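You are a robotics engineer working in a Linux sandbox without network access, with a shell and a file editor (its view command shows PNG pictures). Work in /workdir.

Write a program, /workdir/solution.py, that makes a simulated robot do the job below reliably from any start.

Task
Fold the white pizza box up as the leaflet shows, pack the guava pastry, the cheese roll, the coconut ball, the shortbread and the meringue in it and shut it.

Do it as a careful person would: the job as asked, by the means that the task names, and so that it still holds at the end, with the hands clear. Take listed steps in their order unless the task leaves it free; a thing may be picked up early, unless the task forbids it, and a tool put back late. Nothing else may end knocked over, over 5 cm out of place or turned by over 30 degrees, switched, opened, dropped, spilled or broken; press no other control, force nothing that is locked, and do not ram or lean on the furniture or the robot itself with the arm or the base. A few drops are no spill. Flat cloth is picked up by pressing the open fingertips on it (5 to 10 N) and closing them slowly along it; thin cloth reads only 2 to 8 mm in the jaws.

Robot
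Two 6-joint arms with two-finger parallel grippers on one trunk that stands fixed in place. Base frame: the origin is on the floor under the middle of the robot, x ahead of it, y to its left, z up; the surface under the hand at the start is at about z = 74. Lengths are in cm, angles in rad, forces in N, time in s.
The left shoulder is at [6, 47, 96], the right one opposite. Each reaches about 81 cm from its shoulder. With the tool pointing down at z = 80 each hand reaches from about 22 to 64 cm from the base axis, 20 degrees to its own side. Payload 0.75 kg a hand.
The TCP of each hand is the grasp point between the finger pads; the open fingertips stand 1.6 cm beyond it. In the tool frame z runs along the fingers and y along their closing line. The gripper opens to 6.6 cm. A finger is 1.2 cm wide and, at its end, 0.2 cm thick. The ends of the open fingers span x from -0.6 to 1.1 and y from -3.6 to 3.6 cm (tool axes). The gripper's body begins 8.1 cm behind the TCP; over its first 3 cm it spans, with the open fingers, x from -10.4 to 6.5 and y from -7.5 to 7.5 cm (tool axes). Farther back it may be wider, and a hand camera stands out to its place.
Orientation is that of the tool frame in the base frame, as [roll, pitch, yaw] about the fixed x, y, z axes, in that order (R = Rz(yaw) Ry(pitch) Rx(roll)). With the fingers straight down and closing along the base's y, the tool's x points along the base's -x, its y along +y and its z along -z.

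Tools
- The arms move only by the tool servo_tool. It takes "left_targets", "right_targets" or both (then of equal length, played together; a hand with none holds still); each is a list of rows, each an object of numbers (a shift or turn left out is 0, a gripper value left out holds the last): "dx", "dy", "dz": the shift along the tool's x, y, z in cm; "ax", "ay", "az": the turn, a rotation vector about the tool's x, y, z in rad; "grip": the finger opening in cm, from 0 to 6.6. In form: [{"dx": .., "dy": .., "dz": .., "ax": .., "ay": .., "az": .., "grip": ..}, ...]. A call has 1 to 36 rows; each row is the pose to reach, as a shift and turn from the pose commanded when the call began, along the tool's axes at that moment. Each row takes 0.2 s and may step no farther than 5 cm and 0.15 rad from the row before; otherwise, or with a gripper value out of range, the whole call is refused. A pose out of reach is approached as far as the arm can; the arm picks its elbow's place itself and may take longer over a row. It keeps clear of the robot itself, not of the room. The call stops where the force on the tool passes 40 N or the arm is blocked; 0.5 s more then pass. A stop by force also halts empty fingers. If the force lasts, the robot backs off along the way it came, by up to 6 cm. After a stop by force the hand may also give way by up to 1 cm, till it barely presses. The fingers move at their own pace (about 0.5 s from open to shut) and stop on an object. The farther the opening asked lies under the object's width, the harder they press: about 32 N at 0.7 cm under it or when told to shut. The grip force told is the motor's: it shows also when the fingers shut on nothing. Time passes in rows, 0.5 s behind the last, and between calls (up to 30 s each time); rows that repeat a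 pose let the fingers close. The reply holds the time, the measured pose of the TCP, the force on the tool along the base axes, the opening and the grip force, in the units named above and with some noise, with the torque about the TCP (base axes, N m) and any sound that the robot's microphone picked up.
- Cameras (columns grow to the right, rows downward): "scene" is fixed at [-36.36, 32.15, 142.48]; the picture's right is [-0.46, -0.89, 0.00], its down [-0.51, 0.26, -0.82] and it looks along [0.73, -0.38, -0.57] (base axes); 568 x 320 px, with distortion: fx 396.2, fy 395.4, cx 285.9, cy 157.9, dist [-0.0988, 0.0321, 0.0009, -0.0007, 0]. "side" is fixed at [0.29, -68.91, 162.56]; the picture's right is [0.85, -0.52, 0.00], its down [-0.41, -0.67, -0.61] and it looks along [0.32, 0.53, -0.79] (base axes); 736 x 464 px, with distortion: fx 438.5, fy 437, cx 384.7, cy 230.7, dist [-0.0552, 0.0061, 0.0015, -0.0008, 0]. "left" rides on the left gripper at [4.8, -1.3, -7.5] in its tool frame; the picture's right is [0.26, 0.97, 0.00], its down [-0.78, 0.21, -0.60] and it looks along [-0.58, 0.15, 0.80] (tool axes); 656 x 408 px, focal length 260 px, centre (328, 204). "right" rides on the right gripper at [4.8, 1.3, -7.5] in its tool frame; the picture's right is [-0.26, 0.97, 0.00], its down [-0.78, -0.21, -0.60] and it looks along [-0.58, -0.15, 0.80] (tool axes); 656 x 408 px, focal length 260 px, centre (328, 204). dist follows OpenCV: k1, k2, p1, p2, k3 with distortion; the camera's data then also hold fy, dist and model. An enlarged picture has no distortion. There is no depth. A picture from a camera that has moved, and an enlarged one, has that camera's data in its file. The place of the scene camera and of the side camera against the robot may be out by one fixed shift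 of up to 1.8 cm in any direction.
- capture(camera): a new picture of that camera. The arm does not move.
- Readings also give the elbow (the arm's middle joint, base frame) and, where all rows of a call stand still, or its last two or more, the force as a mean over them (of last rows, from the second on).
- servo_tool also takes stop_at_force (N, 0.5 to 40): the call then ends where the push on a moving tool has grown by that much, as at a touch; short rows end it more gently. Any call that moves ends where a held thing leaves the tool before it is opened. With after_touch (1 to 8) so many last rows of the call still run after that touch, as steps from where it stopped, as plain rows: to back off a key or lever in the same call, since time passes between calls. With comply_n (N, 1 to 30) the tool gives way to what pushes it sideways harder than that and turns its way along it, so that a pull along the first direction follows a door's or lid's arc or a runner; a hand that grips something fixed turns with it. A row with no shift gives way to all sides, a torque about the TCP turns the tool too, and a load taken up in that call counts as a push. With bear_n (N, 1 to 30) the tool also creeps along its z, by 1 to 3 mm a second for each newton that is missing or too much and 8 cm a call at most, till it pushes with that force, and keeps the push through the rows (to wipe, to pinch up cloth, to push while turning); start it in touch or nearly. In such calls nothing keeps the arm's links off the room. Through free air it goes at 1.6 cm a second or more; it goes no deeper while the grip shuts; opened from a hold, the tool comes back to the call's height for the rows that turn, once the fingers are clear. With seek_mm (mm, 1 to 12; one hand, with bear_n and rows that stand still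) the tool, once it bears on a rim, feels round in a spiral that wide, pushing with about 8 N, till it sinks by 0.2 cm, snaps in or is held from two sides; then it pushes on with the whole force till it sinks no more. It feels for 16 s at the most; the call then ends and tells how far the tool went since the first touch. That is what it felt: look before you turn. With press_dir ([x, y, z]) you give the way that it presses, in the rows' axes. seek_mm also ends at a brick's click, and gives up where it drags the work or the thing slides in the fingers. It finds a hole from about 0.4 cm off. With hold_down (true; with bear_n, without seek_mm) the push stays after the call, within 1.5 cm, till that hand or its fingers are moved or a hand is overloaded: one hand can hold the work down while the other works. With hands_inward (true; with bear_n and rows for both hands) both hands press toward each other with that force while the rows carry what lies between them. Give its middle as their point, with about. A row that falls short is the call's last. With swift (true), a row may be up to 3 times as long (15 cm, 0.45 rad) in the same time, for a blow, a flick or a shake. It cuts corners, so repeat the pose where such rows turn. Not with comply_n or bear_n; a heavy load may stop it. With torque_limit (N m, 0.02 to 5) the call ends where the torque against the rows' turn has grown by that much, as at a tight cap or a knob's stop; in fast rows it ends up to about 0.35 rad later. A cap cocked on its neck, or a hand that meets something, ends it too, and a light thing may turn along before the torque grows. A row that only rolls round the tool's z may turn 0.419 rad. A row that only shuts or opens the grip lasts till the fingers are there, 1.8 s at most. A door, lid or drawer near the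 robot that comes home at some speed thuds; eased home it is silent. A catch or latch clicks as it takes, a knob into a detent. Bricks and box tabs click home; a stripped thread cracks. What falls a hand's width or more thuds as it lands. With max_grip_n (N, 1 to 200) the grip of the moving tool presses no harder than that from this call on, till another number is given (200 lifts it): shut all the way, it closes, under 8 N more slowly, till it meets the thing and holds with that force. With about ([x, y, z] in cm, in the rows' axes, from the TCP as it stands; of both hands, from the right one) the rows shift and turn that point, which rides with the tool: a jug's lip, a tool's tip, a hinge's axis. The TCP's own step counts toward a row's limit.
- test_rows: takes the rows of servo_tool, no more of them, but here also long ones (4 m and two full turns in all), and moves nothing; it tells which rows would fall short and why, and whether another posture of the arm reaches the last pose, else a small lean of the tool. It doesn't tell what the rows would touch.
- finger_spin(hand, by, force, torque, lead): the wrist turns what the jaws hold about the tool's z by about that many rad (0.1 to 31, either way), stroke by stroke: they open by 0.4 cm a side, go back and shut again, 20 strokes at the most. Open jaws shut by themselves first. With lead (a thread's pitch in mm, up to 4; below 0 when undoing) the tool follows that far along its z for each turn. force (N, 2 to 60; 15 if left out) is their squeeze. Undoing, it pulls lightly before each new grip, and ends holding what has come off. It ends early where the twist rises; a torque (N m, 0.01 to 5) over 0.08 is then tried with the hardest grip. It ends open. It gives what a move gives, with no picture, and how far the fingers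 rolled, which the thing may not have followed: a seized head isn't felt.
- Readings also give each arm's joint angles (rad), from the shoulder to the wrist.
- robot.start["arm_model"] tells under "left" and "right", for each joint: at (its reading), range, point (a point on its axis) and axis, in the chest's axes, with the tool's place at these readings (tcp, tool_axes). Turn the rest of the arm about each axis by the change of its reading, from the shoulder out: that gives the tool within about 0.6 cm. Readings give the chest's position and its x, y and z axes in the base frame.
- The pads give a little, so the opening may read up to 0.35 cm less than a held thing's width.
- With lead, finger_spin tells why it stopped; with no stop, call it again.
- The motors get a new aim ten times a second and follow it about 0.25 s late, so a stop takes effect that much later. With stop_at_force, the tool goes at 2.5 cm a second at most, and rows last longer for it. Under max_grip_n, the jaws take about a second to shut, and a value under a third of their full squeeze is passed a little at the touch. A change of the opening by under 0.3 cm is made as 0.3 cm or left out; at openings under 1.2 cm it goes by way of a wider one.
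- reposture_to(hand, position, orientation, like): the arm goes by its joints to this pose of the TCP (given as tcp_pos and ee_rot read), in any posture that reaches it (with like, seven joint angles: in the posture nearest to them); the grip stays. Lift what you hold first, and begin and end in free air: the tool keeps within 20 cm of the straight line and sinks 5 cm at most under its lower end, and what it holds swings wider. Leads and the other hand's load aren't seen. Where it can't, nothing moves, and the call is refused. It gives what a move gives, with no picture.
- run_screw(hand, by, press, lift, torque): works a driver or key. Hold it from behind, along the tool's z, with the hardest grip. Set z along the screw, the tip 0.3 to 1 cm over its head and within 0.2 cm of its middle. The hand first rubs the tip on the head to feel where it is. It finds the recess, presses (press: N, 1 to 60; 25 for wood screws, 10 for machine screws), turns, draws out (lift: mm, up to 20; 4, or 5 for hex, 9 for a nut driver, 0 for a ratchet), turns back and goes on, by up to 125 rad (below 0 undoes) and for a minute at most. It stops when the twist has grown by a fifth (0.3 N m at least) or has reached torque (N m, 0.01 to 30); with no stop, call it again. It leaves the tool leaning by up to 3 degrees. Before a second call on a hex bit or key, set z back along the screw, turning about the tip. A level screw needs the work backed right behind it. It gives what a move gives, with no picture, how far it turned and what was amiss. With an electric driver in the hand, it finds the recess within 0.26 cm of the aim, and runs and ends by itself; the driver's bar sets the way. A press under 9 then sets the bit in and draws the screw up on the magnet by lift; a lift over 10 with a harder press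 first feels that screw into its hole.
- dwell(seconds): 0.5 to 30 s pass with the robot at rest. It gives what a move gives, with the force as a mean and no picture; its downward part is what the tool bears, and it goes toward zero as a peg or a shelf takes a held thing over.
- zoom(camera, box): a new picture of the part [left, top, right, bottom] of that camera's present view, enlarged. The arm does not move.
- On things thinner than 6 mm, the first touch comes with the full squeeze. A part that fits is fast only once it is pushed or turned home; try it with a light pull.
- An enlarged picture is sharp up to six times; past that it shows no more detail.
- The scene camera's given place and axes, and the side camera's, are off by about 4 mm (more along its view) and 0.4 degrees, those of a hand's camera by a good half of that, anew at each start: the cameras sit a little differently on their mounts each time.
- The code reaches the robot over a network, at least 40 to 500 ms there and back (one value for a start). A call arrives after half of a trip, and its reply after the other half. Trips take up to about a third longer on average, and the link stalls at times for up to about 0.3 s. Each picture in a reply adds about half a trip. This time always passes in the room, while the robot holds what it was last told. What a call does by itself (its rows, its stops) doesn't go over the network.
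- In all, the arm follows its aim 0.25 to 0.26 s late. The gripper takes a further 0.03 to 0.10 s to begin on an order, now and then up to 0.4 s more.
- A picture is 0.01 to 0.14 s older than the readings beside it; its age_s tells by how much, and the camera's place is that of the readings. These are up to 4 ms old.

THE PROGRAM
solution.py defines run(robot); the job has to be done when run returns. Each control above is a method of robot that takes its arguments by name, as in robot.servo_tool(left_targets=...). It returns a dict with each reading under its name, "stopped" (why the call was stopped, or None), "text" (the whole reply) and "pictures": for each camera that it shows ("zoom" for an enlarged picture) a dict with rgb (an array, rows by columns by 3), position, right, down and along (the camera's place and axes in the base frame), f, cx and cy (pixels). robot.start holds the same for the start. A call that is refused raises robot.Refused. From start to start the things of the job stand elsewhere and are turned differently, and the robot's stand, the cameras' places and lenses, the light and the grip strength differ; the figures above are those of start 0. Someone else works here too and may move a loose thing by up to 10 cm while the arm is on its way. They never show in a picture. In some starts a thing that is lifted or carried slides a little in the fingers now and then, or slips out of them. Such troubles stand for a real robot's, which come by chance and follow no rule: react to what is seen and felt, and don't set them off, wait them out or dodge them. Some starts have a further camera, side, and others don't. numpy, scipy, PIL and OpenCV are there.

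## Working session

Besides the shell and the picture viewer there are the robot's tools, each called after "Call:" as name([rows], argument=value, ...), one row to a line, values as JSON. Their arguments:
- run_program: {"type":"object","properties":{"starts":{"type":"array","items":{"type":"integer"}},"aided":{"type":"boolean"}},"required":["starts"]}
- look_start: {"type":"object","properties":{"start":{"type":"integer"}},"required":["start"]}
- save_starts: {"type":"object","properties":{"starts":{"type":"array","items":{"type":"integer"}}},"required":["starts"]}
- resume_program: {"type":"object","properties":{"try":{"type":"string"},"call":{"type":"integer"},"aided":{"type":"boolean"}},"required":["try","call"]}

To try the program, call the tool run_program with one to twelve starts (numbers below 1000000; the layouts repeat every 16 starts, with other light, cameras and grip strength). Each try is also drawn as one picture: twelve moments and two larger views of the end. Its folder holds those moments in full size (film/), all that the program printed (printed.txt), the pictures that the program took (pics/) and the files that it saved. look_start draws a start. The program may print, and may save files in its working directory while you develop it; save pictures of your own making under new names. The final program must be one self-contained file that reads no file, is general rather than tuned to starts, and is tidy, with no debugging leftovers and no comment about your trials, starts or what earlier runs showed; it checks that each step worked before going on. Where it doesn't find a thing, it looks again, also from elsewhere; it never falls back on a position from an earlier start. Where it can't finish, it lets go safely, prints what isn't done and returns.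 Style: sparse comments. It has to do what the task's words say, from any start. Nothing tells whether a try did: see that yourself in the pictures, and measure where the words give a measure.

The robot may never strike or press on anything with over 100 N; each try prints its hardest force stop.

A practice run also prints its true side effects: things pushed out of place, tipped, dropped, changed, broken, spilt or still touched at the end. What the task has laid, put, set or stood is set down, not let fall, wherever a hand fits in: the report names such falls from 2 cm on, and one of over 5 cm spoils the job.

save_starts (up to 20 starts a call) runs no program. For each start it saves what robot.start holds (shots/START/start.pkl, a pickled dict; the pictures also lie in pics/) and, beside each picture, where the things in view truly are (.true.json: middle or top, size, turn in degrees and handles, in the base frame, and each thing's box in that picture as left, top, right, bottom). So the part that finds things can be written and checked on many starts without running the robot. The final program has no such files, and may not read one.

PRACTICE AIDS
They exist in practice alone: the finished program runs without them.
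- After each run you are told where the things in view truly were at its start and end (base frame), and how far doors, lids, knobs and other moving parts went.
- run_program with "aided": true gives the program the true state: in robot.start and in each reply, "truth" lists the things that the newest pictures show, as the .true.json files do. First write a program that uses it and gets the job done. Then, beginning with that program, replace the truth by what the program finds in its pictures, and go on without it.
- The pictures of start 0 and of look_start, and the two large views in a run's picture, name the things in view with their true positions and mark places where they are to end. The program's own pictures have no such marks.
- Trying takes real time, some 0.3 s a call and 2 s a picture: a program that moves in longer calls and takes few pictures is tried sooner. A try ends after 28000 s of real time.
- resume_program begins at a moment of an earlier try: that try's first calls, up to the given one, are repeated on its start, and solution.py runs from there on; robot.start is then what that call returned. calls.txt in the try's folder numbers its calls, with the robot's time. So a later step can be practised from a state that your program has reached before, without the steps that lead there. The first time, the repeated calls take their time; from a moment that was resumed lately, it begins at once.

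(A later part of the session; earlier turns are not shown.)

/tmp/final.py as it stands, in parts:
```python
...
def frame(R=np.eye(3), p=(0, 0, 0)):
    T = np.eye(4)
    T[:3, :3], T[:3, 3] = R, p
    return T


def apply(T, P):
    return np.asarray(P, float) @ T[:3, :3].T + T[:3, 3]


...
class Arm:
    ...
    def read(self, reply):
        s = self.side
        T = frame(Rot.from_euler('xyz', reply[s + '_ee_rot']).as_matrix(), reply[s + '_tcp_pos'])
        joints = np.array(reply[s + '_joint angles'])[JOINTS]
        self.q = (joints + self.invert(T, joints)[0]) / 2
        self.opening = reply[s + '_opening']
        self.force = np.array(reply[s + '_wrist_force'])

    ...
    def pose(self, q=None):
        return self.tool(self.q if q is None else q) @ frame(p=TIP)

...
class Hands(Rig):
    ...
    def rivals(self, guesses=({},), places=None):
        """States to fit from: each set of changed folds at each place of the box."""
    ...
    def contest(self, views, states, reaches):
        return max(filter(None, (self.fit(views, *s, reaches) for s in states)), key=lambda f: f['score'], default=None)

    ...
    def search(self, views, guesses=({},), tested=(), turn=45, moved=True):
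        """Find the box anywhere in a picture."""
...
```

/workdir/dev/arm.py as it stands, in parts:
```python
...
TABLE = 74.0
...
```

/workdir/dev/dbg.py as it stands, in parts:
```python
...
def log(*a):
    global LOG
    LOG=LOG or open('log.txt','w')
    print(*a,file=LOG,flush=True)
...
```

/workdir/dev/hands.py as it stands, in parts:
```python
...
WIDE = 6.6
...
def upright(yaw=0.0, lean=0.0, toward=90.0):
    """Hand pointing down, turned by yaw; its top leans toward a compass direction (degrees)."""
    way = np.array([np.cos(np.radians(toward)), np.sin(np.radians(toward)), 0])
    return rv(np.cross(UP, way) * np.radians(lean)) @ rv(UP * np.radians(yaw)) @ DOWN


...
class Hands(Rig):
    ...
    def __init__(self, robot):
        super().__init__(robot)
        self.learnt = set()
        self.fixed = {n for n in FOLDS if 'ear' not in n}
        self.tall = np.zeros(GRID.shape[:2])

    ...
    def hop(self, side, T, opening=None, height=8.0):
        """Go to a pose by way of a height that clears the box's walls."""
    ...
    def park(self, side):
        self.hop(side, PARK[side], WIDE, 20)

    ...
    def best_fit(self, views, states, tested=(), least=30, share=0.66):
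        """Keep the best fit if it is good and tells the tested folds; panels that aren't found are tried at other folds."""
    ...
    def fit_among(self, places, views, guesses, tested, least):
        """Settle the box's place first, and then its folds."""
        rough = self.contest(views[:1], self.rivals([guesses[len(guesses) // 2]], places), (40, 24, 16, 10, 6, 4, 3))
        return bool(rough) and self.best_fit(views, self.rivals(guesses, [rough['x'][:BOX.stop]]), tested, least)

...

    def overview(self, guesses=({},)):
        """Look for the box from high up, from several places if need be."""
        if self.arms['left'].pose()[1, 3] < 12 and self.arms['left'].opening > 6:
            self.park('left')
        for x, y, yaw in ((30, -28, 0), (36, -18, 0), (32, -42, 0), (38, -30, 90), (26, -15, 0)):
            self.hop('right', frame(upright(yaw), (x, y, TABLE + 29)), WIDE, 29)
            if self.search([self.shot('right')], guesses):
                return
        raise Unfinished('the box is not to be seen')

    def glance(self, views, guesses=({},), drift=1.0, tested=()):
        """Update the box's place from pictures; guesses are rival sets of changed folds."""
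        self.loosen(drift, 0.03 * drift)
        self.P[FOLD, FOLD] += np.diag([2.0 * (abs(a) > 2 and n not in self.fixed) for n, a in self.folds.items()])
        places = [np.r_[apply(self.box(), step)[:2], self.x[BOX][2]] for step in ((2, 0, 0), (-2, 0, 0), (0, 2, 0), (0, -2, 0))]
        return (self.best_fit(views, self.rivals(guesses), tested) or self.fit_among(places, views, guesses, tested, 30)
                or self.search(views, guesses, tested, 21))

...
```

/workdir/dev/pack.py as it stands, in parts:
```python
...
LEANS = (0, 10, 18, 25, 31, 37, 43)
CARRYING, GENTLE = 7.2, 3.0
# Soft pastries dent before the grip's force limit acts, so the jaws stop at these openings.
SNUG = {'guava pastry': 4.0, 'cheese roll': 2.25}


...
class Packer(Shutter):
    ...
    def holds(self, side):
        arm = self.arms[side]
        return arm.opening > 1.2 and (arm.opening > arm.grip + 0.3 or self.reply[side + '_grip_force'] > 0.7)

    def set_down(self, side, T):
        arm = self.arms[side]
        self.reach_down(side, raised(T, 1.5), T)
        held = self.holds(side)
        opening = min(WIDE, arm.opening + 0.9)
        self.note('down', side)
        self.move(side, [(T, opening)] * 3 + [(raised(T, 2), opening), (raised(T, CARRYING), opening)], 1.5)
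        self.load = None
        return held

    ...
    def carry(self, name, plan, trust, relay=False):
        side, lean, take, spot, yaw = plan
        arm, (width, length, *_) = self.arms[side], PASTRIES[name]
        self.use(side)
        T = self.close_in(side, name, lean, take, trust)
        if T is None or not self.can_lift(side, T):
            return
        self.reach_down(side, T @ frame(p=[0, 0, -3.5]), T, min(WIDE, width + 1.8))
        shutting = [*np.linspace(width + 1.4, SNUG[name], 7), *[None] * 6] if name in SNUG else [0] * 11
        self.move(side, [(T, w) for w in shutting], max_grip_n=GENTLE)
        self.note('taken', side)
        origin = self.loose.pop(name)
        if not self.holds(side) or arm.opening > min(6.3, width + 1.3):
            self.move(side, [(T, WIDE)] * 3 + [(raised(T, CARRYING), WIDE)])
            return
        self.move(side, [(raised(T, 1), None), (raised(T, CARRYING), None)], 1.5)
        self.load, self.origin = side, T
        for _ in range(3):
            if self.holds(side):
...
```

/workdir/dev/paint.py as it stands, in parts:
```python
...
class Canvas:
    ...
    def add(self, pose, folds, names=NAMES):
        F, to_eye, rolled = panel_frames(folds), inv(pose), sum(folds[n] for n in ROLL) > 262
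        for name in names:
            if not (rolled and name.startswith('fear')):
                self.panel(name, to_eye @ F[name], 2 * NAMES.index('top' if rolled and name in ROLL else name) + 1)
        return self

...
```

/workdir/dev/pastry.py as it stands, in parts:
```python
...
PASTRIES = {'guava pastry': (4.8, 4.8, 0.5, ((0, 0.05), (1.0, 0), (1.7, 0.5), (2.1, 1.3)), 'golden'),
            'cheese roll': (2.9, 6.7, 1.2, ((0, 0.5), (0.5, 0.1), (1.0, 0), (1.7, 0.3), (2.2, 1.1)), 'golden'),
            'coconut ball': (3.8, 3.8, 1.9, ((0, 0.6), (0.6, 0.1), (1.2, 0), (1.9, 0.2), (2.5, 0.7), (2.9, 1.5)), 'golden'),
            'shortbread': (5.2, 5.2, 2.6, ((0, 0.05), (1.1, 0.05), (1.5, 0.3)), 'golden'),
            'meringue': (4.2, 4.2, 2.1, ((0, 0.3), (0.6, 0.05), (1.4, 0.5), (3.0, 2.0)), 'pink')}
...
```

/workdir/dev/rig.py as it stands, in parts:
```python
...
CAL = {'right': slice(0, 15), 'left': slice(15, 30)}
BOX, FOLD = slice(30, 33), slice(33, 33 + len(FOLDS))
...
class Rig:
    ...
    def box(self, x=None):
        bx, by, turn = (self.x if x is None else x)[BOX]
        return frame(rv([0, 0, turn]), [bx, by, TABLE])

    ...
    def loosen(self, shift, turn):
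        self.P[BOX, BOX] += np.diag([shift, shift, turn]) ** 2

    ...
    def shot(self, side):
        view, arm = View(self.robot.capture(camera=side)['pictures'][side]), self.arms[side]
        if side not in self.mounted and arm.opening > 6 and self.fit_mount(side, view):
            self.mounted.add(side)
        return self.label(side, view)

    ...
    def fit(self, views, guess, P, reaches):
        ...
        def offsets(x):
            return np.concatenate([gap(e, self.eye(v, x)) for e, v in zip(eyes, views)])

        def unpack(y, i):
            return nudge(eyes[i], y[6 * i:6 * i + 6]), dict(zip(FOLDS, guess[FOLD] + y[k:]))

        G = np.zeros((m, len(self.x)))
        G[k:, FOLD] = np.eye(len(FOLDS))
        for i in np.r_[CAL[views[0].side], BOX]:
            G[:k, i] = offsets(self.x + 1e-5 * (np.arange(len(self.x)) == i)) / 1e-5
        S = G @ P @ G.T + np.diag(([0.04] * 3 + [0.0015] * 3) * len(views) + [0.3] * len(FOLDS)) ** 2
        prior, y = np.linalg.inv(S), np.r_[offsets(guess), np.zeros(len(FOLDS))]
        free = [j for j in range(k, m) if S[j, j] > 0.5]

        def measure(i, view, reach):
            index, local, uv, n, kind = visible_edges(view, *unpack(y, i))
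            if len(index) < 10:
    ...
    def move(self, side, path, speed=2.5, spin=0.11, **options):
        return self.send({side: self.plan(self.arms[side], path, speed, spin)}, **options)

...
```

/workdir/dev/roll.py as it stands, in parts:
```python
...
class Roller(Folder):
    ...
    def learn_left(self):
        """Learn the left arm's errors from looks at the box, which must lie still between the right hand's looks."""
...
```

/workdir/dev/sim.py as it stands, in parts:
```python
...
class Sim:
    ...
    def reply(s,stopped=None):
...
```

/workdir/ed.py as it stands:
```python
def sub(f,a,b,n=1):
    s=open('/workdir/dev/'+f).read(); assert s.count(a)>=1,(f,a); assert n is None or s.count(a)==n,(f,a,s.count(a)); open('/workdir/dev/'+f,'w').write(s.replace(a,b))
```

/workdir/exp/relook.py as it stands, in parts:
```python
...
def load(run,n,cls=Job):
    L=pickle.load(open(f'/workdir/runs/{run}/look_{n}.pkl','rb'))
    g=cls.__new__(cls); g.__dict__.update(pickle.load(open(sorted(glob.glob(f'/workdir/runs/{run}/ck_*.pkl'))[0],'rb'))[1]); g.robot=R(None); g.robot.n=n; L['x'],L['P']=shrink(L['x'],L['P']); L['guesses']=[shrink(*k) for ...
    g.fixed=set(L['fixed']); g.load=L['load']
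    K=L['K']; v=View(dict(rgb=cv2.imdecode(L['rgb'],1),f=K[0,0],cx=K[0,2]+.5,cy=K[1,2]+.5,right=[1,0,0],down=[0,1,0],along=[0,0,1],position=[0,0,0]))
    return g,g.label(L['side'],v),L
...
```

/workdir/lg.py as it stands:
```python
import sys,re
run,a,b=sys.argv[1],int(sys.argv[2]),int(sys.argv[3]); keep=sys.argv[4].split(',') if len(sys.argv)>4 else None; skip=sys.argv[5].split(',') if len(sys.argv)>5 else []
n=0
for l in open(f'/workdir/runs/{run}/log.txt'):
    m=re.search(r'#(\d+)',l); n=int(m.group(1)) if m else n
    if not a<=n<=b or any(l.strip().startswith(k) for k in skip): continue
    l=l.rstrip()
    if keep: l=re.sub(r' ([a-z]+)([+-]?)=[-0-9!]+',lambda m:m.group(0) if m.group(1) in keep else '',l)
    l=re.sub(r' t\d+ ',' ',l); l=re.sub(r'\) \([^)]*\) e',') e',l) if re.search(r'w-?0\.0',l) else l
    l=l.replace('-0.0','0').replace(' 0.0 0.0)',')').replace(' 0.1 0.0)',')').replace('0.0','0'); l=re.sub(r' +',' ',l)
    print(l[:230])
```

```bash
cd /workdir && cat > exp/lidrivals.py <<'E'
import sys; sys.path[:0]=['/workdir/exp']
from relook import *
for s in (109,96,97,98,99,100,101,102,103,108,110,111):
    run=f'063_start{s}'; txt=open(f'/workdir/runs/{run}/log.txt').read()
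    n=int(re.search(r'DONE raising the lid #(\d+)',txt)[1]); m=re.search(r'DONE raising.*\n.*?lid',txt)
    raised=re.findall(r'\nraised .*',txt)[-1]; done=re.search(r'DONE raising the lid.*',txt)[0]
    g,v,L=load(run,n)
    out=[]
    for gs in [(25,2),(12,12),(0,34),(38,0),(20,25)]:
        f=g.contest([v],g.rivals([{'back':gs[0],'lid':gs[1],'flap':72}]),(24,16,10,6,4,3))
        out.append('%.0f/%.0f/%.0f s%.0f'%(f['folds']['back'],f['folds']['lid'],f['folds']['flap'],f['score']))
    print(s,re.findall(r'(?:back|lid)=\d+',raised+done),' | '.join(out))
E
python3 exp/lidrivals.py
```

```text
109 ['lid=34', 'lid=34'] 19/3/80 s3221 | 12/15/79 s3420 | 0/35/73 s3419 | 40/1/72 s1320 | 19/29/82 s2245
96 ['back=25'] 25/0/73 s3264 | 19/8/71 s3273 | 4/33/64 s3220 | 26/-2/73 s3260 | 14/15/70 s3262
97 ['lid=7', 'lid=7', 'back=22'] 23/6/76 s3604 | 19/12/75 s3614 | 8/30/69 s3532 | 26/1/76 s3496 | 16/17/74 s3608
98 ['back=27'] 26/2/74 s3398 | 20/11/72 s3413 | 9/30/66 s3320 | 28/0/74 s3389 | 14/19/69 s3381
99 ['back=27'] 26/2/79 s3443 | 20/10/78 s3413 | 6/33/70 s3287 | 27/-1/80 s3394 | 13/21/75 s3377
100 ['back=26'] 25/2/73 s3537 | 20/9/72 s3509 | 6/31/65 s3390 | 28/-3/72 s3465 | 14/18/69 s3467
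101 ['lid=3', 'lid=3', 'back=24'] 24/4/78 s3156 | 19/11/77 s3163 | 7/32/70 s3098 | 26/1/79 s3119 | 13/20/74 s3167
102 ['back=27'] 25/1/72 s3312 | 19/11/70 s3298 | 6/31/64 s3195 | 29/-4/71 s3259 | 15/17/68 s3252
103 ['back=28'] 26/2/75 s3328 | 21/10/74 s3325 | 8/31/67 s3217 | 28/-0/76 s3332 | 15/19/71 s3287
108 ['back=28'] 28/-0/77 s3266 | 18/12/75 s3256 | 6/34/67 s3180 | 29/-3/78 s3247 | 13/21/72 s3224
110 ['back=26'] 25/2/74 s3467 | 19/10/73 s3446 | 5/32/66 s3320 | 27/-1/75 s3481 | 14/17/71 s3400
111 ['back=27'] 26/1/75 s3309 | 18/12/72 s3176 | 6/33/66 s3159 | 28/-1/75 s3312 | 14/18/71 s3274
```

```bash
cd /workdir && grep -hE "^lifted" runs/063_*/log.txt runs/058_*/log.txt | sed -E 's/ t[0-9]+//; s/ (side|wing|top|inner|front|fear)[+-]?=[-0-9]+//g; s/\) \([^)]*\) e/) e/' | cut -c1-150; sed -n 1,201p dev/roll.py
```

```text
lifted    #348 r (5.0 -8.3 24.0) e(0.0 -0.3 0.0) F(-6 -11 -3) w0.18/32 box(32.6 -11.8 1.0 0.0 0.0) flap=53 bear-=90 back=81
lifted    #376 r (5.0 -7.9 24.0) e(-0.0 0.1 0.0) F(-9 -9 -1) w0.18/33 box(31.7 -13.7 0.0 0.0 0.0) flap=51 bear-=90 back=79
lifted    #331 r (4.9 -8.1 24.0) e(-0.1 -0.1 0.0) F(-9 -10 -2) w0.18/33 box(33.0 -15.5 0.0 0.0 0.0) flap=52 bear-=91 back=82
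lifted    #324 r (5.0 -8.4 24.2) e(0.0 -0.3 0.0) F(-6 -12 -7) w0.18/33 box(32.4 -9.5 0.0 0.0 0.0) flap=42 bear-=91 back=84
lifted    #337 r (4.9 -8.4 24.0) e(-0.1 -0.3 -0.1) F(-10 -15 -9) w0.18/33 box(32.4 -9.6 0.0 0.0 0.0) flap=43 bear-=92 back=83
lifted    #381 r (5.0 -8.5 22.7) e(0.0 -0.4 -1.5) F(-9 -18 -18) w0.18/33 box(32.4 -10.8 -2.0 1.3 7.0) flap=30 bear-=65 back=10
lifted    #354 r (5.1 -8.4 24.1) e(0.1 -0.3 0.1) F(-6 -7 -2) w0.18/33 box(30.9 -14.5 0.0 0.0 0.0) flap=48 bear-=91 back=81
lifted    #506 r (5.0 -8.2 24.2) e(0.0 -0.1 0.1) F(-8 -9 -4) w0.18/22 box(32.0 -11.0 3.0 0.0 0.0) flap=42 bear-=90 back=82
lifted    #348 r (5.2 -8.7 24.2) e(0.2 -0.5 0.0) F(-7 -15 -4) w0.18/33 box(32.7 -7.0 1.0 0.1 0.0) flap=50 bear-=91 back=73 lid=11
lifted    #368 r (5.0 -8.1 23.8) e(0.0 0.0 -0.3) F(-6 -11 -2) w0.20/22 box(32.0 -9.4 0.0 0.0 0.0) flap=40 bear-=91 back=73
lifted    #410 r (5.2 -8.3 24.3) e(0.2 -0.2 0.1) F(-9 -12 -8) w0.18/33 box(31.6 -10.0 4.0 0.0 0.0) flap=43 bear-=90 back=83
lifted    #386 r (5.1 -8.3 24.2) e(0.1 -0.2 0.0) F(-7 -13 -2) w0.19/31 box(31.9 -9.1 -3.0 0.0 0.0) flap=43 bear-=90 back=81
lifted    #325 r (5.1 -8.7 24.1) e(0.1 -0.5 -0.1) F(-11 -16 -8) w0.21/25 box(32.3 -9.2 1.0 0.0 0.0) flap=44 bear-=92 back=81
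lifted    #320 r (5.1 -8.2 24.2) e(0.1 -0.1 0.0) F(-6 -11 -3) w0.19/34 box(32.2 -9.6 0.0 0.0 0.0) flap=41 bear-=90 back=75
lifted    #323 r (5.1 -8.4 24.1) e(0.1 -0.3 0.0) F(-10 -15 -5) w0.19/31 box(32.0 -10.4 1.0 0.0 0.0) flap=48 bear-=90 back=80
lifted    #295 r (5.1 -7.9 24.0) e(0.1 0.1 0.0) F(-9 -11 -4) w0.19/33 box(32.6 -11.9 1.0 0.0 0.0) flap=52 bear-=90 back=83
lifted    #456 r (5.2 -8.3 24.0) e(0.2 -0.3 0.1) F(-5 -10 -3) w0.17/33 box(32.9 -15.1 0.0 0.0 0.0) flap=53 bear-=91 back=81
lifted    #316 r (5.0 -8.2 24.0) e(0.0 -0.1 -0.1) F(-7 -12 -4) w0.18/26 box(32.1 -8.4 1.0 0.0 0.0) flap=42 bear-=91 back=83
lifted    #350 r (4.9 -8.2 24.2) e(-0.1 -0.1 0.0) F(-8 -10 -4) w0.19/22 box(31.7 -9.7 4.0 0.0 0.0) flap=42 bear-=91 back=83 lid=10
lifted    #325 r (5.2 -8.6 24.2) e(0.2 -0.4 0.1) F(-5 -12 -5) w0.19/31 box(31.5 -10.7 -1.0 0.0 0.0) flap=44 bear-=90 back=81
lifted    #316 r (5.0 -8.2 24.1) e(0.0 -0.1 -0.1) F(-9 -14 -5) w0.20/28 box(32.5 -9.6 1.0 0.0 0.0) flap=42 bear-=90 back=82
lifted    #414 r (5.1 -8.4 24.0) e(0.1 -0.3 -0.2) F(-11 -16 -10) w0.20/31 box(32.5 -9.5 1.0 0.0 0.0) flap=43 bear-=89 back=82
lifted    #395 r (5.1 -8.2 24.2) e(0.1 -0.1 0.1) F(-8 -13 -9) w0.19/33 box(31.6 -10.0 -1.0 0.0 0.0) flap=42 bear-=90 back=84
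lifted    #793 r (5.1 -8.4 24.2) e(0.1 -0.2 0.0) F(-7 -10 -4) w0.17/33 box(32.2 -11.7 -1.0 0.0 0.0) flap=42 back=82 bear-=96 lid=11 bear+=88
from fold import *

GRASP, TURN, PRESS = 4.0, 7.0, -5.5
ROLLING = (35.0, -21.0)
LATCHED = {'front': 90, 'top': 85, 'inner': 95, 'side+': 89.5, 'side-': 89.5, 'fear+': 89.5, 'fear-': 89.5}
LEFT_VIEWS = (((-3, 19, 19), -90, 13, 110), ((-4, 13, 16), -20, 15, 120), ((-4, 8, 14), 60, 32, 120),
              ((-5, 13, 12), -90, 25, 115), ((-5, 12, 12), -150, 25, 115), ((-5, 9, 12), -90, 35, 120))


class Roller(Folder):
    def look_over(self, guesses=({},), drift=1.0, yaw=0):
        self.use('right')
        self.hop('right', self.box() @ frame(upright(yaw), (-1, 1, 19) if yaw else (-3, 5, 17)), WIDE, 14)
        return self.see(guesses, drift)

    def learn_left(self):
        """Learn the left arm's errors from looks at the box, which must lie still between the right hand's looks."""
        for _ in range(3):
            self.look_over(yaw=90)
            self.look_over(drift=0.02)
            x, P, good = self.x.copy(), self.P.copy(), 0
            self.park('right')
            for p, *turn in LEFT_VIEWS:
                T = self.box() @ frame(upright(*turn), p)
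                if self.arms['left'].slack(T) > 3.5 and self.reaches('left', T):
                    self.hop('left', T, WIDE, 14)
                    views = [self.shot('left')]
                    good += self.best_fit(views, self.rivals()) if good else self.search(views, turn=12, moved=False)
                    self.note('learn', 'left')
            self.park('left')
            self.hop('right', self.lookout('front'), WIDE, 14)
            if good > 1 and self.best_fit([self.shot('right')], self.rivals()):
                return
            self.store(x, P)
        raise Unfinished('the left hand does not see the box')

    def poke(self, box, fold, clear=0.0, force=0.0):
        """The left hand's shut tips on the inner wall, with the front wall upright and the rest folded this far."""
        share = self.folds['top'] / max(1.0, self.folds['top'] + self.folds['inner'])
        top = min(fold * share, 95) if share > 0.5 else max(self.folds['top'], fold - 130)
        F = panel_frames({'front': 88, 'top': top, 'inner': fold - top})['inner']
        normal = -F[:3, 2]
        R = upright(-90, np.interp(fold, [60, 135], [42, 28]), np.interp(fold, [60, 135], [115, 128]))
        off = THICK / 2 + abs(normal @ R[:, :2]) @ [0.5, 0.2] + clear
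        T = frame(R, apply(F, [PRESS, 18.9, 0]) + off * normal)
        return box @ T, 0.0, np.r_[box[:3, :3] @ (-force * (normal if fold < 95 else UP)), 0, 0, 0]

    def on_roll(self, box, clear=0.0, force=0.0):
        """The left hand's shut tips on top of the rolled wall."""
        return box @ frame(upright(-90, 28, 128), (PRESS, 8.95, 5.25 + clear)), 0.0, np.r_[box[:3, :3] @ [0, -0.33, -1] * force, 0, 0, 0]

    def press_inner(self, S, depth, tilt):
        """Work the inner wall down over the ears in short strokes; if they jam it, try the front wall at other angles."""
        B, arm = S.box, self.arms['left']
        self.hop('left', self.poke(B, 45, 6)[0], 0, 16)
        self.move('left', [self.poke(B, 45, 1)] + [self.poke(B, f, force=2) for f in (55, 65, 75, 85)], 0.8)
        self.note('poke 85', 'left')
        for more, force in ((0, 6), (6, 8), (-6, 8), (10, 10), (-10, 10), (3, 12)):
            self.move('right', [self.holding(S, depth, tilt, STANDING + more, down=20, inward=4)])
            for low in (106, 110, 113, 114) if more else (98, 102, 106, 110, 112):
                self.move('left', [self.poke(B, low, force=4)] * 2 + [self.poke(B, 88 + 0.65 * (low - 98))] * 2, 0.8)
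            self.note('dither', 'left')
            for stroke in (((105, 3), (112, 3.5), (118, 3.5)), ((118, force), (118, force))):
                self.move('left', [self.poke(B, f, force=k) for f, k in stroke], 0.6)
                self.note('poke 120', 'left')
                if arm.pose()[2, 3] < self.poke(B, 118)[0][2, 3] + 0.8:
                    return True
        return False

    def step_round(self, S, depth, tilt):
        """While the left hand holds the inner wall down, but clear of the right finger, bring that up past its edge and look."""
        aside, left = Stance(S.box, (TURN, 9.65), (0, 1)), self.arms['left']
        tip, lowest = left.pose(), self.poke(S.box, np.interp(depth, [2.0, 3.4], [108, 128]))[0][2, 3]
        for rise in (0, 1.3, 2.2):
            self.move('left', [(raised(tip, rise), 0, np.r_[-4 * UP, 0, 0, 0])] * 2)
            self.note('hold', 'left')
            if left.pose()[2, 3] > lowest - 0.1:
                break
        self.move('right', [self.holding(S, depth, tilt, lift=0.7)] * 2)
        self.note('lift')
        self.move('right', [S(depth + 0.8, tilt - 2, 6.2, lift=0.8), S(4.6, 32, WIDE, lift=0.8)], 0.9, 0.07)
        self.note('half')
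        self.move('right', [S(d, t, WIDE, lift=0.8) for d, t in ((5.1, 18), (5.6, 6), (5.85, 0))]
                  + [aside(d, 0, WIDE, lift=h) for d, h in ((5.85, 1.0), (5.85, 4.3), (5.4, 5.5), (4.5, 7.5))], 1.5, 0.09)
        self.learn('right')
        self.note('regrasp')
        tops = (96, 55) if self.folds['top'] > self.folds['inner'] else (50, 15)
        bent = [dict(zip(LATCHED, (88, t, total - t, 89, 89, 90, 90))) for total in (105, 120, 135) for t in tops]
        self.loosen(0.8, 0.05)
        seen = self.best_fit([self.shot('right')], self.rivals(bent + [self.curls(0)[0] | {'front': a} for a in (35, 60)]), least=40, share=0.45)
        return seen and self.folds['front'] > 74 and sum(self.folds[n] for n in ('front', *CURL)) > 180

    def turn_down(self):
        """Push the inner wall's face down and home with one fingertip, the other one behind the front wall."""
        S, start = Stance(self.box(), (TURN, 9.65), (0, 1)), np.array([self.folds[n] for n in ('front', *CURL)])

        def at(total, clear=0.0, down=0.0):
            front = np.interp(total, [start.sum(), 240], [start[0], 89])
            top = max(start[1], total - front - 120)
            F = panel_frames({'front': front, 'top': top, 'inner': total - front - top})['inner']
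            _, y, z = apply(F, [0, np.interp(total, [215, 240], [18.6, 19.4]), -THICK / 2])
            return S(9.65 - y, 0, min(WIDE, 9.75 - y + (1.5 if clear else np.clip(z - 3, 0, 0.7))), lift=z - THICK + clear, down=down)

        self.move('right', [at(start.sum(), 2.5), at(start.sum(), 0.3), at(start.sum() + 5, down=5)], 1.2, max_grip_n=200)
        self.note('on face')
        self.back_off('left', 8)
        self.move('right', [at(total, down=6) for total in np.arange(start.sum() + 10, 241, 5)] + [S(3.1, 0, 3.25, lift=0.3, down=k) for k in (6, 0)], 0.6)
        self.note('turned')
        return S

    def squeeze_roll(self, S):
        """Pinch the two walls together; rocking the hand helps the tabs over the floor."""
        arm = self.arms['right']
        for k in range(15):
            w = arm.opening
            if w < 1.05 or w > 3.8 or np.linalg.norm(self.error('right')[:3]) > 1.4:
                break
            tilt = 2 if k % 3 == 2 else min(14, 5 + 3 * (k % 3) + 2 * (k // 3))
            self.move('right', [S(w - 0.3, tilt, w, lift=0.25, grip=max(0, w - 1.0))] * 3, 0.6)
            self.note('squeeze')
        return 0.55 < arm.opening < 1.05

    def seat_tabs(self, S):
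        """Pinch and ease so that the tabs drop into their slots; if they don't click, press the roll down as well."""
        for force in (0, 20, 25, 28):
            if force:
                self.move('left', [self.on_roll(S.box, k) for k in (2, 0.5)] + [self.on_roll(S.box, 0, force)] * 3, 1.0)
                self.note(f'top {force}', 'left')
            for squeeze in (200, 7, 5, 12) if force else (200, 7):
                self.move('right', [S(0.75, 4, 0.85, lift=0.3, grip=0)] * 7, max_grip_n=squeeze)
                self.note(f'squeezed {squeeze}')
                self.move('right', [S(1.0, 3, 1.3, lift=0.4)] * 3)
                self.note('eased')
                if self.clicks:
                    break
            if force:
                self.move('left', [self.on_roll(S.box, k) for k in (0, 2)], 1.0)
            if self.clicks:
                return

    def roll_once(self):
        """One go at the roll; tells whether the two walls came together."""
        arm, self.clicks, together = self.arms['right'], 0, False
        S = Stance(self.box(), (GRASP, 9.65), (0, 1))
        ok, depth, tilt = self.stand_front_up(S)
        if not (ok and self.press_inner(S, depth, tilt)):
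            self.back_off('left', 9 * ok)
            self.let_front_go(S, ok, depth, tilt)
        elif self.step_round(S, depth, tilt):
            S = self.turn_down()
            together = self.squeeze_roll(S)
            if together:
                self.seat_tabs(S)
            self.back_off('left', 4)
            way = ((1.2, 2, 0.8), (2, 3.5, 1), (3, WIDE, 1)) if self.clicks else ((3, 4, 1), (3.8, WIDE, 2), (3.8, WIDE, 5))
            self.move('right', [S(d, 0, max(w, arm.opening), lift=h) for d, w, h in way] + [S(3.5, 0, WIDE, lift=10)], 1.5)
        else:
            self.back_off('left', 9)
        self.note('free')
        self.park('left')
        return together

    def can_roll(self, box):
        S, aside = (Stance(box, (x, 9.65), (0, 1)) for x in (GRASP, TURN))
        return (all(self.reaches('right', aside(d, 0, WIDE, lift=h)[0]) for d in (3, 5.85) for h in (0, 7.5))
                and all(self.reaches('left', self.poke(box, *p)[0]) for p in ((45, 6), (45, 0), (85, -1), (100, -1), (118, -1.5), (118, 4)))
                and all(self.reaches('right', S(*p, lift=h)[0]) for *p, h in ((2.6, 0, WIDE, 10), (2.6, 0, WIDE, 0), (2.6, 47, 5, 0))))

    def roll_in(self):
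        """Raise the front wall and roll its inner half over the ears until its tabs click."""
        for _ in range(6):
            if self.folds['front'] < 33:
                self.crease('front', 39)
            self.fixed |= set(CURL)
            for name in ('side-', 'side+'):
                handle = self.folds[name] < 77 and self.handle([name], self.x[BOX])
                if handle and (name == 'side-' or self.can_roll(self.box())):
                    self.carry_box(*handle, None)
            if not self.make_room(ROLLING, self.can_roll):
                raise Unfinished('there is no room to roll the front wall in')
            self.judge('front')
            if self.folds['front'] < 25:
                continue
            if 'left' not in self.learnt:
                self.learn_left()
                self.learnt.add('left')
            self.stand_over(lambda: self.lookout('front'), height=11)
            before = self.folds
            self.fixed -= set(LATCHED)
            together = self.roll_once()
            if self.clicks:
                self.fix(LATCHED)
                return self.look_over(drift=1.5)
            curls = (before['top'], before['inner']), (50, 0), (72, 0), (72, 22), (72, 45), (50, 60), (20, 78)
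            sprung = [dict(zip(LATCHED, (f, *curl, 84, 84, e, e))) for f, e in ((36, 68), (54, 80)) for curl in curls]
            self.inspect([self.facing(FLAPS['front'][0], 90), self.lookout('front'), self.facing(FLAPS['front'][0], 135)],
                         sprung + [LATCHED] * together, ['front'], 2, 11)
            self.note('sprung')
            if together and sum(self.folds[n] for n in ('front', *CURL)) > 260:
                return self.fix(LATCHED)
        raise Unfinished('the front wall does not click in')
```

```bash
cd /workdir && cp -r dev bak/dev_2340 && cat > /tmp/e1.py <<'E'
import sys; sys.path[:0]=['/workdir']
from ed import sub
# D
sub('pack.py','''CARRYING, GENTLE = 7.2, 3.0
# Soft pastries dent before the grip's force limit acts, so the jaws stop at these openings.
SNUG = {'guava pastry': 4.0, 'cheese roll': 2.25}
''','''CARRYING = 7.2
# The jaws pass their force limit by a few newtons at the touch, which the soft pastries barely bear.
SQUEEZE = dict.fromkeys(PASTRIES, 3.0) | {'guava pastry': 1.5, 'cheese roll': 1.0}
''')
sub('pack.py','''        arm = self.arms[side]
        return arm.opening > 1.2 and (arm.opening > arm.grip + 0.3 or self.reply[side + '_grip_force'] > 0.7)
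''','''        return self.arms[side].opening > 1.2
''')
sub('pack.py','''        self.move(side, [(T, opening)] * 3 + [(raised(T, 2), opening), (raised(T, CARRYING), opening)], 1.5)
        self.load = None
''','''        self.move(side, [(T, opening)] * 3)
        self.load = None
        self.move(side, [(raised(T, 2), opening), (raised(T, CARRYING), opening)], 1.5, max_grip_n=200)
''')
sub('pack.py','''        arm, (width, length, *_) = self.arms[side], PASTRIES[name]
''','''        arm, width = self.arms[side], PASTRIES[name][0]
''')
sub('pack.py','''        shutting = [*np.linspace(width + 1.4, SNUG[name], 7), *[None] * 6] if name in SNUG else [0] * 11
        self.move(side, [(T, w) for w in shutting], max_grip_n=GENTLE)
''','''        self.move(side, [(T, 0)] * 11, max_grip_n=SQUEEZE[name])
''')
# two arms in one fit
sub('rig.py',"for i in np.r_[CAL[views[0].side], BOX]:","for i in np.r_[(*(CAL[s] for s in {v.side for v in views}), BOX)]:")
# overview
sub('hands.py','''    def overview(self, guesses=({},)):
        """Look for the box from high up, from several places if need be."""
        if self.arms['left'].pose()[1, 3] < 12 and self.arms['left'].opening > 6:
            self.park('left')
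        for x, y, yaw in ((30, -28, 0), (36, -18, 0), (32, -42, 0), (38, -30, 90), (26, -15, 0)):
            self.hop('right', frame(upright(yaw), (x, y, TABLE + 29)), WIDE, 29)
            if self.search([self.shot('right')], guesses):
                return
''','''    def nearby(self, step):
        return [np.r_[apply(self.box(), (x * step, y * step, 0))[:2], self.x[BOX][2]] for x, y in ((1, 0), (-1, 0), (0, 1), (0, -1))]

    def overview(self, guesses=({},)):
        """Look for the box from high up, first where it last was, then from other places."""
        if self.arms['left'].pose()[1, 3] < 12 and self.arms['left'].opening > 6:
            self.park('left')
        last = np.clip(self.x[BOX][:2] - [8, 3], [26, -42], [34, -10])
        self.loosen(2, 0.05)
        for x, y, yaw in ((*last, 0), (36, -18, 0), (30, -28, 0), (32, -42, 0), (38, -30, 90), (26, -10, 0)):
            self.hop('right', frame(upright(yaw), (x, y, TABLE + 29)), WIDE, 29)
            views = [self.shot('right')]
            if self.search(views, guesses) or self.found and self.fit_among(self.nearby(2) + self.nearby(5), views, guesses, (), 80):
                self.found = True
                return
''')
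sub('hands.py','''        places = [np.r_[apply(self.box(), step)[:2], self.x[BOX][2]] for step in ((2, 0, 0), (-2, 0, 0), (0, 2, 0), (0, -2, 0))]
        return (self.best_fit(views, self.rivals(guesses), tested) or self.fit_among(places, views, guesses, tested, 30)
''','''        return (self.best_fit(views, self.rivals(guesses), tested) or self.fit_among(self.nearby(2), views, guesses, tested, 30)
''')
sub('hands.py',"        self.learnt = set()\n","        self.found = self.left_learnt = False\n")
sub('roll.py','''            if 'left' not in self.learnt:
                self.learn_left()
                self.learnt.add('left')
''','''            if not self.left_learnt:
                self.learn_left()
                self.left_learnt = True
''')
E
python3 /tmp/e1.py && grep -n "learnt" dev/*.py && cat ed.py && python3 lg.py 063_start111 130 330 top,inner,front close,tilt,up,sweep | grep -B6 -A3 TROUBLE | cut -c1-200
```

```text
dev/hands.py:71:        self.found = self.left_learnt = False
dev/roll.py:184:            if not self.left_learnt:
dev/roll.py:186:                self.left_learnt = True
def sub(f,a,b,n=1):
    s=open('/workdir/dev/'+f).read(); assert s.count(a)>=1,(f,a); assert n is None or s.count(a)==n,(f,a,s.count(a)); open('/workdir/dev/'+f,'w').write(s.replace(a,b))
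learn #248 l (-1.7 13.1 13.1) (-8.1 12.8 11.9) e(0.1 0 0.5) F(-0 1 3) w6.59/0 box(36.2 -23.2 -7.0) top=71 front=36
 ok l #250 n253 s0.92 u4 at(36.1 -22.1 -5.1) off(-0.1 1.1 1.9) front=43!36 top=19!71 inner=53!0
learn #250 l (-3.2 9.5 13.5) (-6.3 14.6 10.7) e(0.2 0 0.3) F(0 -2 3) w6.59/0 box(36.2 -23.2 -7.0) top=71 front=36
 ok l #252 n301 s0.73 u5 at(36.0 -22.0 -4.9) off(-0.2 1.2 2.1) front=42!36 top=19!71 inner=53!0
learn #252 l (-1.9 9.3 12.8) (-8.2 8.8 10.9) e(0 0.1 -0.1) F(-1 3 2) w6.59/0 box(36.2 -23.2 -7.0) top=71 front=36
 NO r #255 n197 s0.64 u1 at(36.0 -22.0 -4.9) off(-0.2 1.2 2.1) front=41!36 top=19!71 inner=53!0
TROUBLE rolling the front wall in: Unfinished('the left hand does not see the box') #255 r (0 9.8 10.2) (0 3.2 10.3) e(0 0.1 0) F(1 -0 2) w6.59/0 box(36.2 -23.2 -7.0) top=71 front=36
 ok r #259 n339 s0.95 u0 at(35.4 -21.1 -3.4) off(-0.8 2.1 3.6) front=42!36 top=17!71 inner=54!0
 ok r #263 n428 s0.77 u1 at(35.5 -21.3 -3.6) off(-0.7 1.9 3.4) front=42!36 top=17!71 inner=53!0
 ok r #265 n247 s0.89 u0 at(35.4 -21.3 -3.5) off(-0.8 1.9 3.5) front=42!36 top=18!71 inner=53!0
```

```bash
cd /workdir && grep -nE "^(DONE|TROUBLE)" runs/063_start111/log.txt | cut -c1-130; python3 lg.py 063_start111 112 240 top,inner,front | cut -c1-170
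```

```text
13:DONE finding the box #12 t23 r (-5.8 7.5 9.5) (-5.3 0.9 9.5) e(-0.1 0.0 -0.5) F(5 7 -2) w6.59/0 box(44.9 -23.0 -7.0 0.0 0.0) 
49:DONE folding the sides up #68 t193 r (-15.3 0.3 8.3) (-8.7 0.2 8.3) e(0.1 0.1 0.0) F(-4 -3 1) w6.59/0 box(42.8 -22.7 -5.0 0.0 0
68:DONE folding the ears in #104 t277 r (-8.0 12.0 7.8) (-4.2 6.6 7.3) e(0.0 0.0 -0.1) F(3 1 -4) w6.59/0 box(42.7 -21.4 -4.0 0.1 0
74:TROUBLE raising the front wall: OutOfReach('right hand: [43.5 -2.3 74.3]') #111 t294 r (0.2 16.5 8.4) (0.2 9.9 8.3) e(0.1 -0.0 
81:TROUBLE raising the front wall: OutOfReach('right hand: [43.5 -2.2 74.3]') #123 t327 r (0.0 16.6 8.3) (-0.0 10.0 8.3) e(0.0 0.1
115:DONE raising the front wall #179 t493 r (0.2 10.1 10.2) (0.2 3.5 10.2) e(0.1 0.0 -0.1) F(-6 -4 0) w6.59/0 box(42.6 -26.0 0.0 0
168:TROUBLE rolling the front wall in: Unfinished('the left hand does not see the box') #255 t659 r (0.0 9.8 10.2) (0.0 3.2 10.3) 
240:DONE rolling the front wall in #366 t884 r (-3.6 8.1 17.2) (-3.5 1.6 17.2) e(-0.0 0.0 0.2) F(4 6 -1) w6.55/0 box(35.9 -22.5 -6
325:DONE creasing the wings and the flap #493 t1240 r (-4.1 -6.5 7.5) (-7.8 -11.9 8.1) e(0.0 0.0 0.2) F(-2 1 -2) w6.59/0 box(40.1 
335:DONE raising the lid #512 t1294 r (-1.8 -2.9 26.8) (-1.8 -9.5 26.8) e(-0.1 -0.0 -0.2) F(6 5 1) w6.59/0 box(32.0 -11.0 2.0 0.0 
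389:DONE packing the pastries #600 t1452 r (-5.4 -0.9 18.4) (-0.2 -5.0 18.5) e(0.0 -0.0 -0.3) F(-4 -6 -1) w6.59/0 box(32.0 -11.0 2
405:DONE shutting the lid #622 t1505 r (-5.6 3.3 26.6) (-5.6 -3.3 26.7) e(-0.0 -0.1 -0.3) F(-3 -5 -3) w6.59/0 box(32.0 -11.6 2.0 0
 ok r #116 n423 s0.97 u1 at(41.8 -19.1 -0.6) off(-0.9 2.4 3.4)
 ok r #118 n126 s0.96 u1 at(41.9 -19.2 -0.6) off(-0.8 2.3 3.4)
close #119 r (0 19.7 0) (0 13.6 0.3) e(0 0.3 0) F(5 10 14) w6.10/9 box(42.7 -21.4 -4.0)
tilt #120 r (0.1 15.8 2.4) (0.1 13.6 0.4) e(0.1 -0.8 -0.8) F(0 5 17) w3.03/0 box(42.7 -21.4 -4.0) top=4
up #121 r (-0.1 20.1 6.5) (-0.1 13.5 6.6) e(-0.1 -0.1 -0.7) F(1 -0 -3) w6.55/0 box(42.7 -21.4 -4.0) top=4
 ok r #123 n124 s0.97 u0 at(41.9 -19.1 -0.6) off(-0.8 2.3 3.4) top=1!4 inner=1
TROUBLE raising the front wall: OutOfReach('right hand: [43.5 -2.2 74.3]') #123 r (0 16.6 8.3) (0 10 8.3) e(0 0.1 0) F(8 8 -2) w6.55/0 box(42.7 -21.4 -4.0) top=4
 ok r #128 n424 s0.98 u1 at(41.7 -19.1 -0.6) off(-1.0 2.3 3.4)
 ok r #130 n120 s0.96 u0 at(41.8 -19.1 -0.6) off(-0.9 2.3 3.4) top=1!4
close #131 r (0.1 19.7 0) (0 13.6 0.2) e(0.1 0.3 -0.1) F(1 3 13) w6.07/8 box(42.7 -21.3 -4.0) top=4
tilt #132 r (0 17.4 4.1) (0.1 13.7 0.5) e(0 0.1 0.1) F(3 10 20) w5.22/7 box(42.7 -21.8 -3.0) inner=14 top=40
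up #133 r (-0.1 20.2 6.6) (-0.1 13.8 6.7) e(-0.1 0 -0.6) F(0 0 -3) w6.47/0 box(42.7 -22.2 -3.0) top=13
 ok r #135 n131 s0.95 u1 at(41.9 -19.9 0.1) off(-0.8 2.3 3.1) top=12 inner=0
close #136 r (1.5 19.5 0.1) (1.5 13.2 0.2) e(0 0.2 0) F(1 3 11) w6.22/4 box(42.7 -22.2 -3.0) top=14
tilt #137 r (1.4 16.9 4.2) (1.6 13.0 0.5) e(0 0 0.2) F(3 8 20) w5.37/5 box(42.8 -22.5 -2.0) inner=13 top=58
up #138 r (1.4 19.6 7.0) (1.4 13.0 7.1) e(-0.1 -0.1 -0.2) F(-0 0 -3) w6.59/0 box(42.7 -22.9 -2.0) top=26
 ok r #140 n126 s0.92 u1 at(42.0 -20.6 0.9) off(-0.7 2.3 2.9) top=26 inner=1
close #141 r (-1.4 18.8 0.1) (-1.4 12.7 0.2) e(0.1 0.1 0) F(6 8 12) w6.14/6 box(42.7 -23.0 -2.0) top=27
tilt #142 r (-1.4 14.8 2.7) (-1.3 12.4 0.4) e(0.1 -0.6 -0.4) F(-1 3 22) w3.26/0 box(42.8 -23.2 -2.0) inner=11 top=97
up #143 r (-1.5 18.9 7.2) (-1.5 12.3 7.2) e(0 -0.1 -0.1) F(1 0 -4) w6.59/0 box(42.7 -23.4 -2.0) top=48
 ok r #145 n174 s0.89 u0 at(42.0 -21.1 1.3) off(-0.7 2.3 3.3) top=50 inner=-0
sweep 2.9 133 #146 r (0 12.7 1.9) (0 11.4 0.4) e(0 -0.1 -0.1) F(4 4 22) w1.96/0 box(42.7 -23.4 -2.0) inner=7 top=133
up #147 r (-0.1 18.0 7.2) (0 11.4 7.2) e(-0.1 -0.1 -0.1) F(2 1 -4) w6.59/0 box(42.6 -23.6 -2.0) top=70
 ok r #149 n166 s0.79 u1 at(41.9 -21.2 0.9) off(-0.7 2.4 2.9) top=74!70 inner=-4!1
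flatten 4.7 #150 r (0.1 10.8 1.5) (0.1 9.7 0.4) e(0.1 -0.1 -0.1) F(3 4 22) w1.63/0 box(42.6 -23.6 -2.0) inner=8 top=154
up #151 r (0.2 17.4 10.3) (0.2 10.9 10.3) e(0.2 -0.1 0) F(2 0 -4) w6.55/0 box(42.6 -23.7 -2.0) top=81
 ok r #153 n95 s0.71 u0 at(41.9 -21.4 1.0) off(-0.7 2.3 3.0) top=0!81 inner=91!2
 ok r #155 n142 s0.81 u1 at(41.8 -21.4 1.1) off(-0.8 2.3 3.1) top=-3!81 inner=88!2
close #157 r (0 14.5 0.2) (0 9.0 0.3) e(0 -0.2 0) F(3 5 14) w5.48/10 box(42.6 -23.7 -2.0) top=91
tilt #158 r (0.1 10.4 2.2) (0.1 8.7 0.5) e(0.1 -0.9 -0.7) F(4 6 18) w2.41/0 box(42.6 -24.8 -1.0) inner=6 front=7 top=145
up #159 r (-0.1 15.4 7.3) (-0.1 8.8 7.3) e(-0.1 0 0.1) F(-0 -1 -3) w6.59/0 box(42.5 -25.0 -2.0) top=82 front=5
 ok r #163 n388 s0.85 u2 at(41.8 -22.7 1.2) off(-0.7 2.3 3.2) front=7 top=2!82 inner=84!2
close #165 r (0 14.3 0.2) (0 9.3 0.3) e(0 -0.1 0) F(-0 3 14) w5.03/11 box(42.5 -25.1 -2.0) front=6 top=85
tilt #166 r (0 12.1 3.9) (0.1 9.1 0.5) e(0 0.1 0.4) F(0 5 29) w4.55/10 box(42.6 -25.6 -1.0) front=55 top=91
up #167 r (0 15.7 7.3) (0 9.1 7.3) e(0 -0.1 0) F(-0 -0 -4) w6.59/0 box(42.6 -25.6 -1.0) top=82 front=21
 ok r #171 n383 s0.81 u1 at(41.9 -23.3 2.1) off(-0.7 2.3 3.1) front=23 top=9!82 inner=78!2
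close #173 r (0 13.8 0.1) (0 9.0 0.3) e(0 -0.6 0) F(-4 -2 15) w4.81/5 box(42.6 -25.6 -1.0) front=24 top=82
tilt #174 r (0 11.6 3.2) (0 8.7 0.5) e(0 0 0.3) F(1 7 28) w3.96/6 box(42.7 -25.8 0) front=79 top=72
up #175 r (0 15.3 7.1) (0 8.7 7.1) e(0 -0.1 -0.2) F(0 -0 -4) w6.59/0 box(42.6 -26.0 0) top=71 front=39
 ok r #179 n489 s0.80 u3 at(42.0 -23.6 2.5) off(-0.6 2.4 2.5) front=45!39 top=7!71 inner=63!0
DONE raising the front wall #179 r (0.2 10.1 10.2) (0.2 3.5 10.2) e(0.1 0 -0.1) F(-6 -4 0) w6.59/0 box(42.6 -26.0 0) top=71 front=39
 ok r #181 n166 s0.79 u1 at(42.1 -23.8 2.7) off(-0.5 2.2 2.7) front=45!39 top=8!71 inner=64!0
carried box #184 r (-14.3 -2.9 8.0) (-7.8 -2.9 8.0) e(0.1 0.1 0.2) F(0 1 -4) w6.55/0 box(43.1 -25.9 0) front=37 top=71
 ok r #185 n167 s0.84 u0 at(42.5 -23.7 2.6) off(-0.6 2.2 2.6) front=44!37 top=8!71 inner=63!0
 ok r #187 n137 s0.75 u0 at(42.5 -23.4 2.6) off(-0.6 2.5 2.6) front=43!37 top=8!71 inner=63!0
carried box #190 r (7.8 -2.9 7.6) (14.3 -2.9 7.6) e(-0.1 0.1 -0.2) F(1 1 -4) w6.59/0 box(36.2 -23.2 -7.0) front=36 top=71
 ok r #191 n147 s0.79 u0 at(35.6 -21.2 -3.6) off(-0.6 2.0 3.4) front=29!36 top=8!71 inner=63!0
 ok r #195 n425 s0.76 u3 at(35.5 -21.3 -3.6) off(-0.7 1.9 3.4) front=42!36 top=14!71 inner=56!0
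 ok r #197 n236 s0.86 u0 at(35.5 -21.3 -3.5) off(-0.7 1.9 3.5) front=43!36 top=14!71 inner=56!0
 ok r #199 n293 s0.81 u1 at(35.4 -21.3 -3.5) off(-0.8 1.9 3.5) front=42!36 top=15!71 inner=56!0
 ok l #202 n388 s0.85 u4 at(35.7 -21.6 -4.3) off(-0.5 1.6 2.7) front=41!36 top=16!71 inner=56!0
learn #202 l (-1.4 20.4 18.9) (-8.0 20.2 18.3) e(0.2 0 -0.6) F(-6 9 -0) w6.59/0 box(36.2 -23.2 -7.0) top=71 front=36
 ok l #204 n232 s0.92 u15 at(35.8 -21.7 -4.4) off(-0.4 1.5 2.6) front=41!36 top=16!71 inner=55!0
learn #204 l (-2.6 16.5 15.5) (-4.9 10.4 16.5) e(0.2 0.2 -0.1) F(-7 13 -2) w6.59/0 box(36.2 -23.2 -7.0) top=71 front=36
 ok l #206 n266 s0.73 u4 at(36.0 -22.0 -5.0) off(-0.2 1.2 2.0) front=40!36 top=17!71 inner=55!0
learn #206 l (-6.3 9.5 10.9) (-0.9 7.0 13.8) e(0.2 0.2 -1.6) F(8 -13 -2) w6.59/0 box(36.2 -23.2 -7.0) top=71 front=36
 NO l #208 n302 s0.64 u4 at(36.0 -21.9 -4.8) off(-0.2 1.3 2.2) front=40!36 top=18!71 inner=54!0
learn #208 l (-2.1 12.9 13.1) (-8.5 12.7 11.9) e(-0.3 -0.2 0.5) F(0 -1 2) w6.59/0 box(36.2 -23.2 -7.0) top=71 front=36
 ok l #210 n269 s0.89 u2 at(36.0 -22.0 -5.0) off(-0.2 1.2 2.0) front=43!36 top=17!71 inner=55!0
learn #210 l (-3.2 9.5 13.6) (-6.2 14.7 10.7) e(0.3 0.1 0.2) F(1 -1 2) w6.59/0 box(36.2 -23.2 -7.0) top=71 front=36
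 ok l #212 n316 s0.73 u3 at(36.0 -21.9 -4.8) off(-0.2 1.3 2.2) front=43!36 top=18!71 inner=55!0
learn #212 l (-1.8 9.4 13.0) (-8.1 8.9 11.1) e(0 0.1 0.1) F(1 -1 3) w6.59/0 box(36.2 -23.2 -7.0) top=71 front=36
 NO r #215 n195 s0.64 u0 at(36.0 -21.9 -4.8) off(-0.2 1.3 2.2) front=41!36 top=19!71 inner=54!0
 ok r #217 n248 s0.89 u0 at(35.3 -21.3 -3.5) off(-0.9 1.9 3.5) front=42!36 top=15!71 inner=55!0
 ok r #219 n306 s0.81 u1 at(35.4 -21.3 -3.5) off(-0.8 1.9 3.5) front=42!36 top=16!71 inner=55!0
 ok l #222 n402 s0.84 u4 at(35.7 -21.6 -4.2) off(-0.5 1.6 2.8) front=41!36 top=16!71 inner=55!0
learn #222 l (-1.6 20.6 19.4) (-8.2 20.4 18.9) e(0 0.2 -0.3) F(-5 9 -2) w6.59/0 box(36.2 -23.2 -7.0) top=71 front=36
 ok l #224 n212 s0.89 u5 at(35.8 -21.7 -4.4) off(-0.4 1.5 2.6) front=42!36 top=16!71 inner=55!0
learn #224 l (-3.0 16.2 15.3) (-5.3 10.1 16.3) e(0 -0.2 -0.1) F(-3 5 0) w6.59/0 box(36.2 -23.2 -7.0) top=71 front=36
 ok l #226 n299 s0.74 u13 at(36.2 -22.2 -5.4) off(0 1.0 1.6) front=40!36 top=16!71 inner=55!0
learn #226 l (-6.1 9.4 11.8) (-0.8 6.8 14.8) e(0 0.1 -0.9) F(6 -13 -1) w6.59/0 box(36.2 -23.2 -7.0) top=71 front=36
 NO l #228 n295 s0.62 u10 at(36.0 -22.0 -5.0) off(-0.2 1.2 2.0) front=40!36 top=17!71 inner=55!0
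learn #228 l (-1.7 13.0 13.2) (-8.1 12.7 11.9) e(0.1 -0.1 0.5) F(1 -1 2) w6.59/0 box(36.2 -23.2 -7.0) top=71 front=36
 ok l #230 n258 s0.93 u2 at(36.1 -22.1 -5.2) off(-0.1 1.1 1.8) front=44!36 top=16!71 inner=55!0
learn #230 l (-3.4 9.6 13.5) (-6.4 14.7 10.8) e(0.1 0.1 0.3) F(1 0 3) w6.59/0 box(36.2 -23.2 -7.0) top=71 front=36
 ok l #232 n304 s0.74 u3 at(36.1 -22.0 -5.0) off(-0.1 1.2 2.0) front=43!36 top=16!71 inner=55!0
learn #232 l (-1.9 9.4 13.0) (-8.2 8.9 11.1) e(0 0.1 0.1) F(2 -0 2) w6.59/0 box(36.2 -23.2 -7.0) top=71 front=36
 NO r #235 n187 s0.62 u0 at(36.0 -22.1 -5.0) off(-0.2 1.1 2.0) front=41!36 top=17!71 inner=55!0
 ok r #237 n249 s0.90 u0 at(35.4 -21.2 -3.4) off(-0.8 2.0 3.6) front=42!36 top=16!71 inner=55!0
 ok r #239 n318 s0.82 u0 at(35.4 -21.2 -3.4) off(-0.8 2.0 3.6) front=42!36 top=17!71 inner=54!0
```

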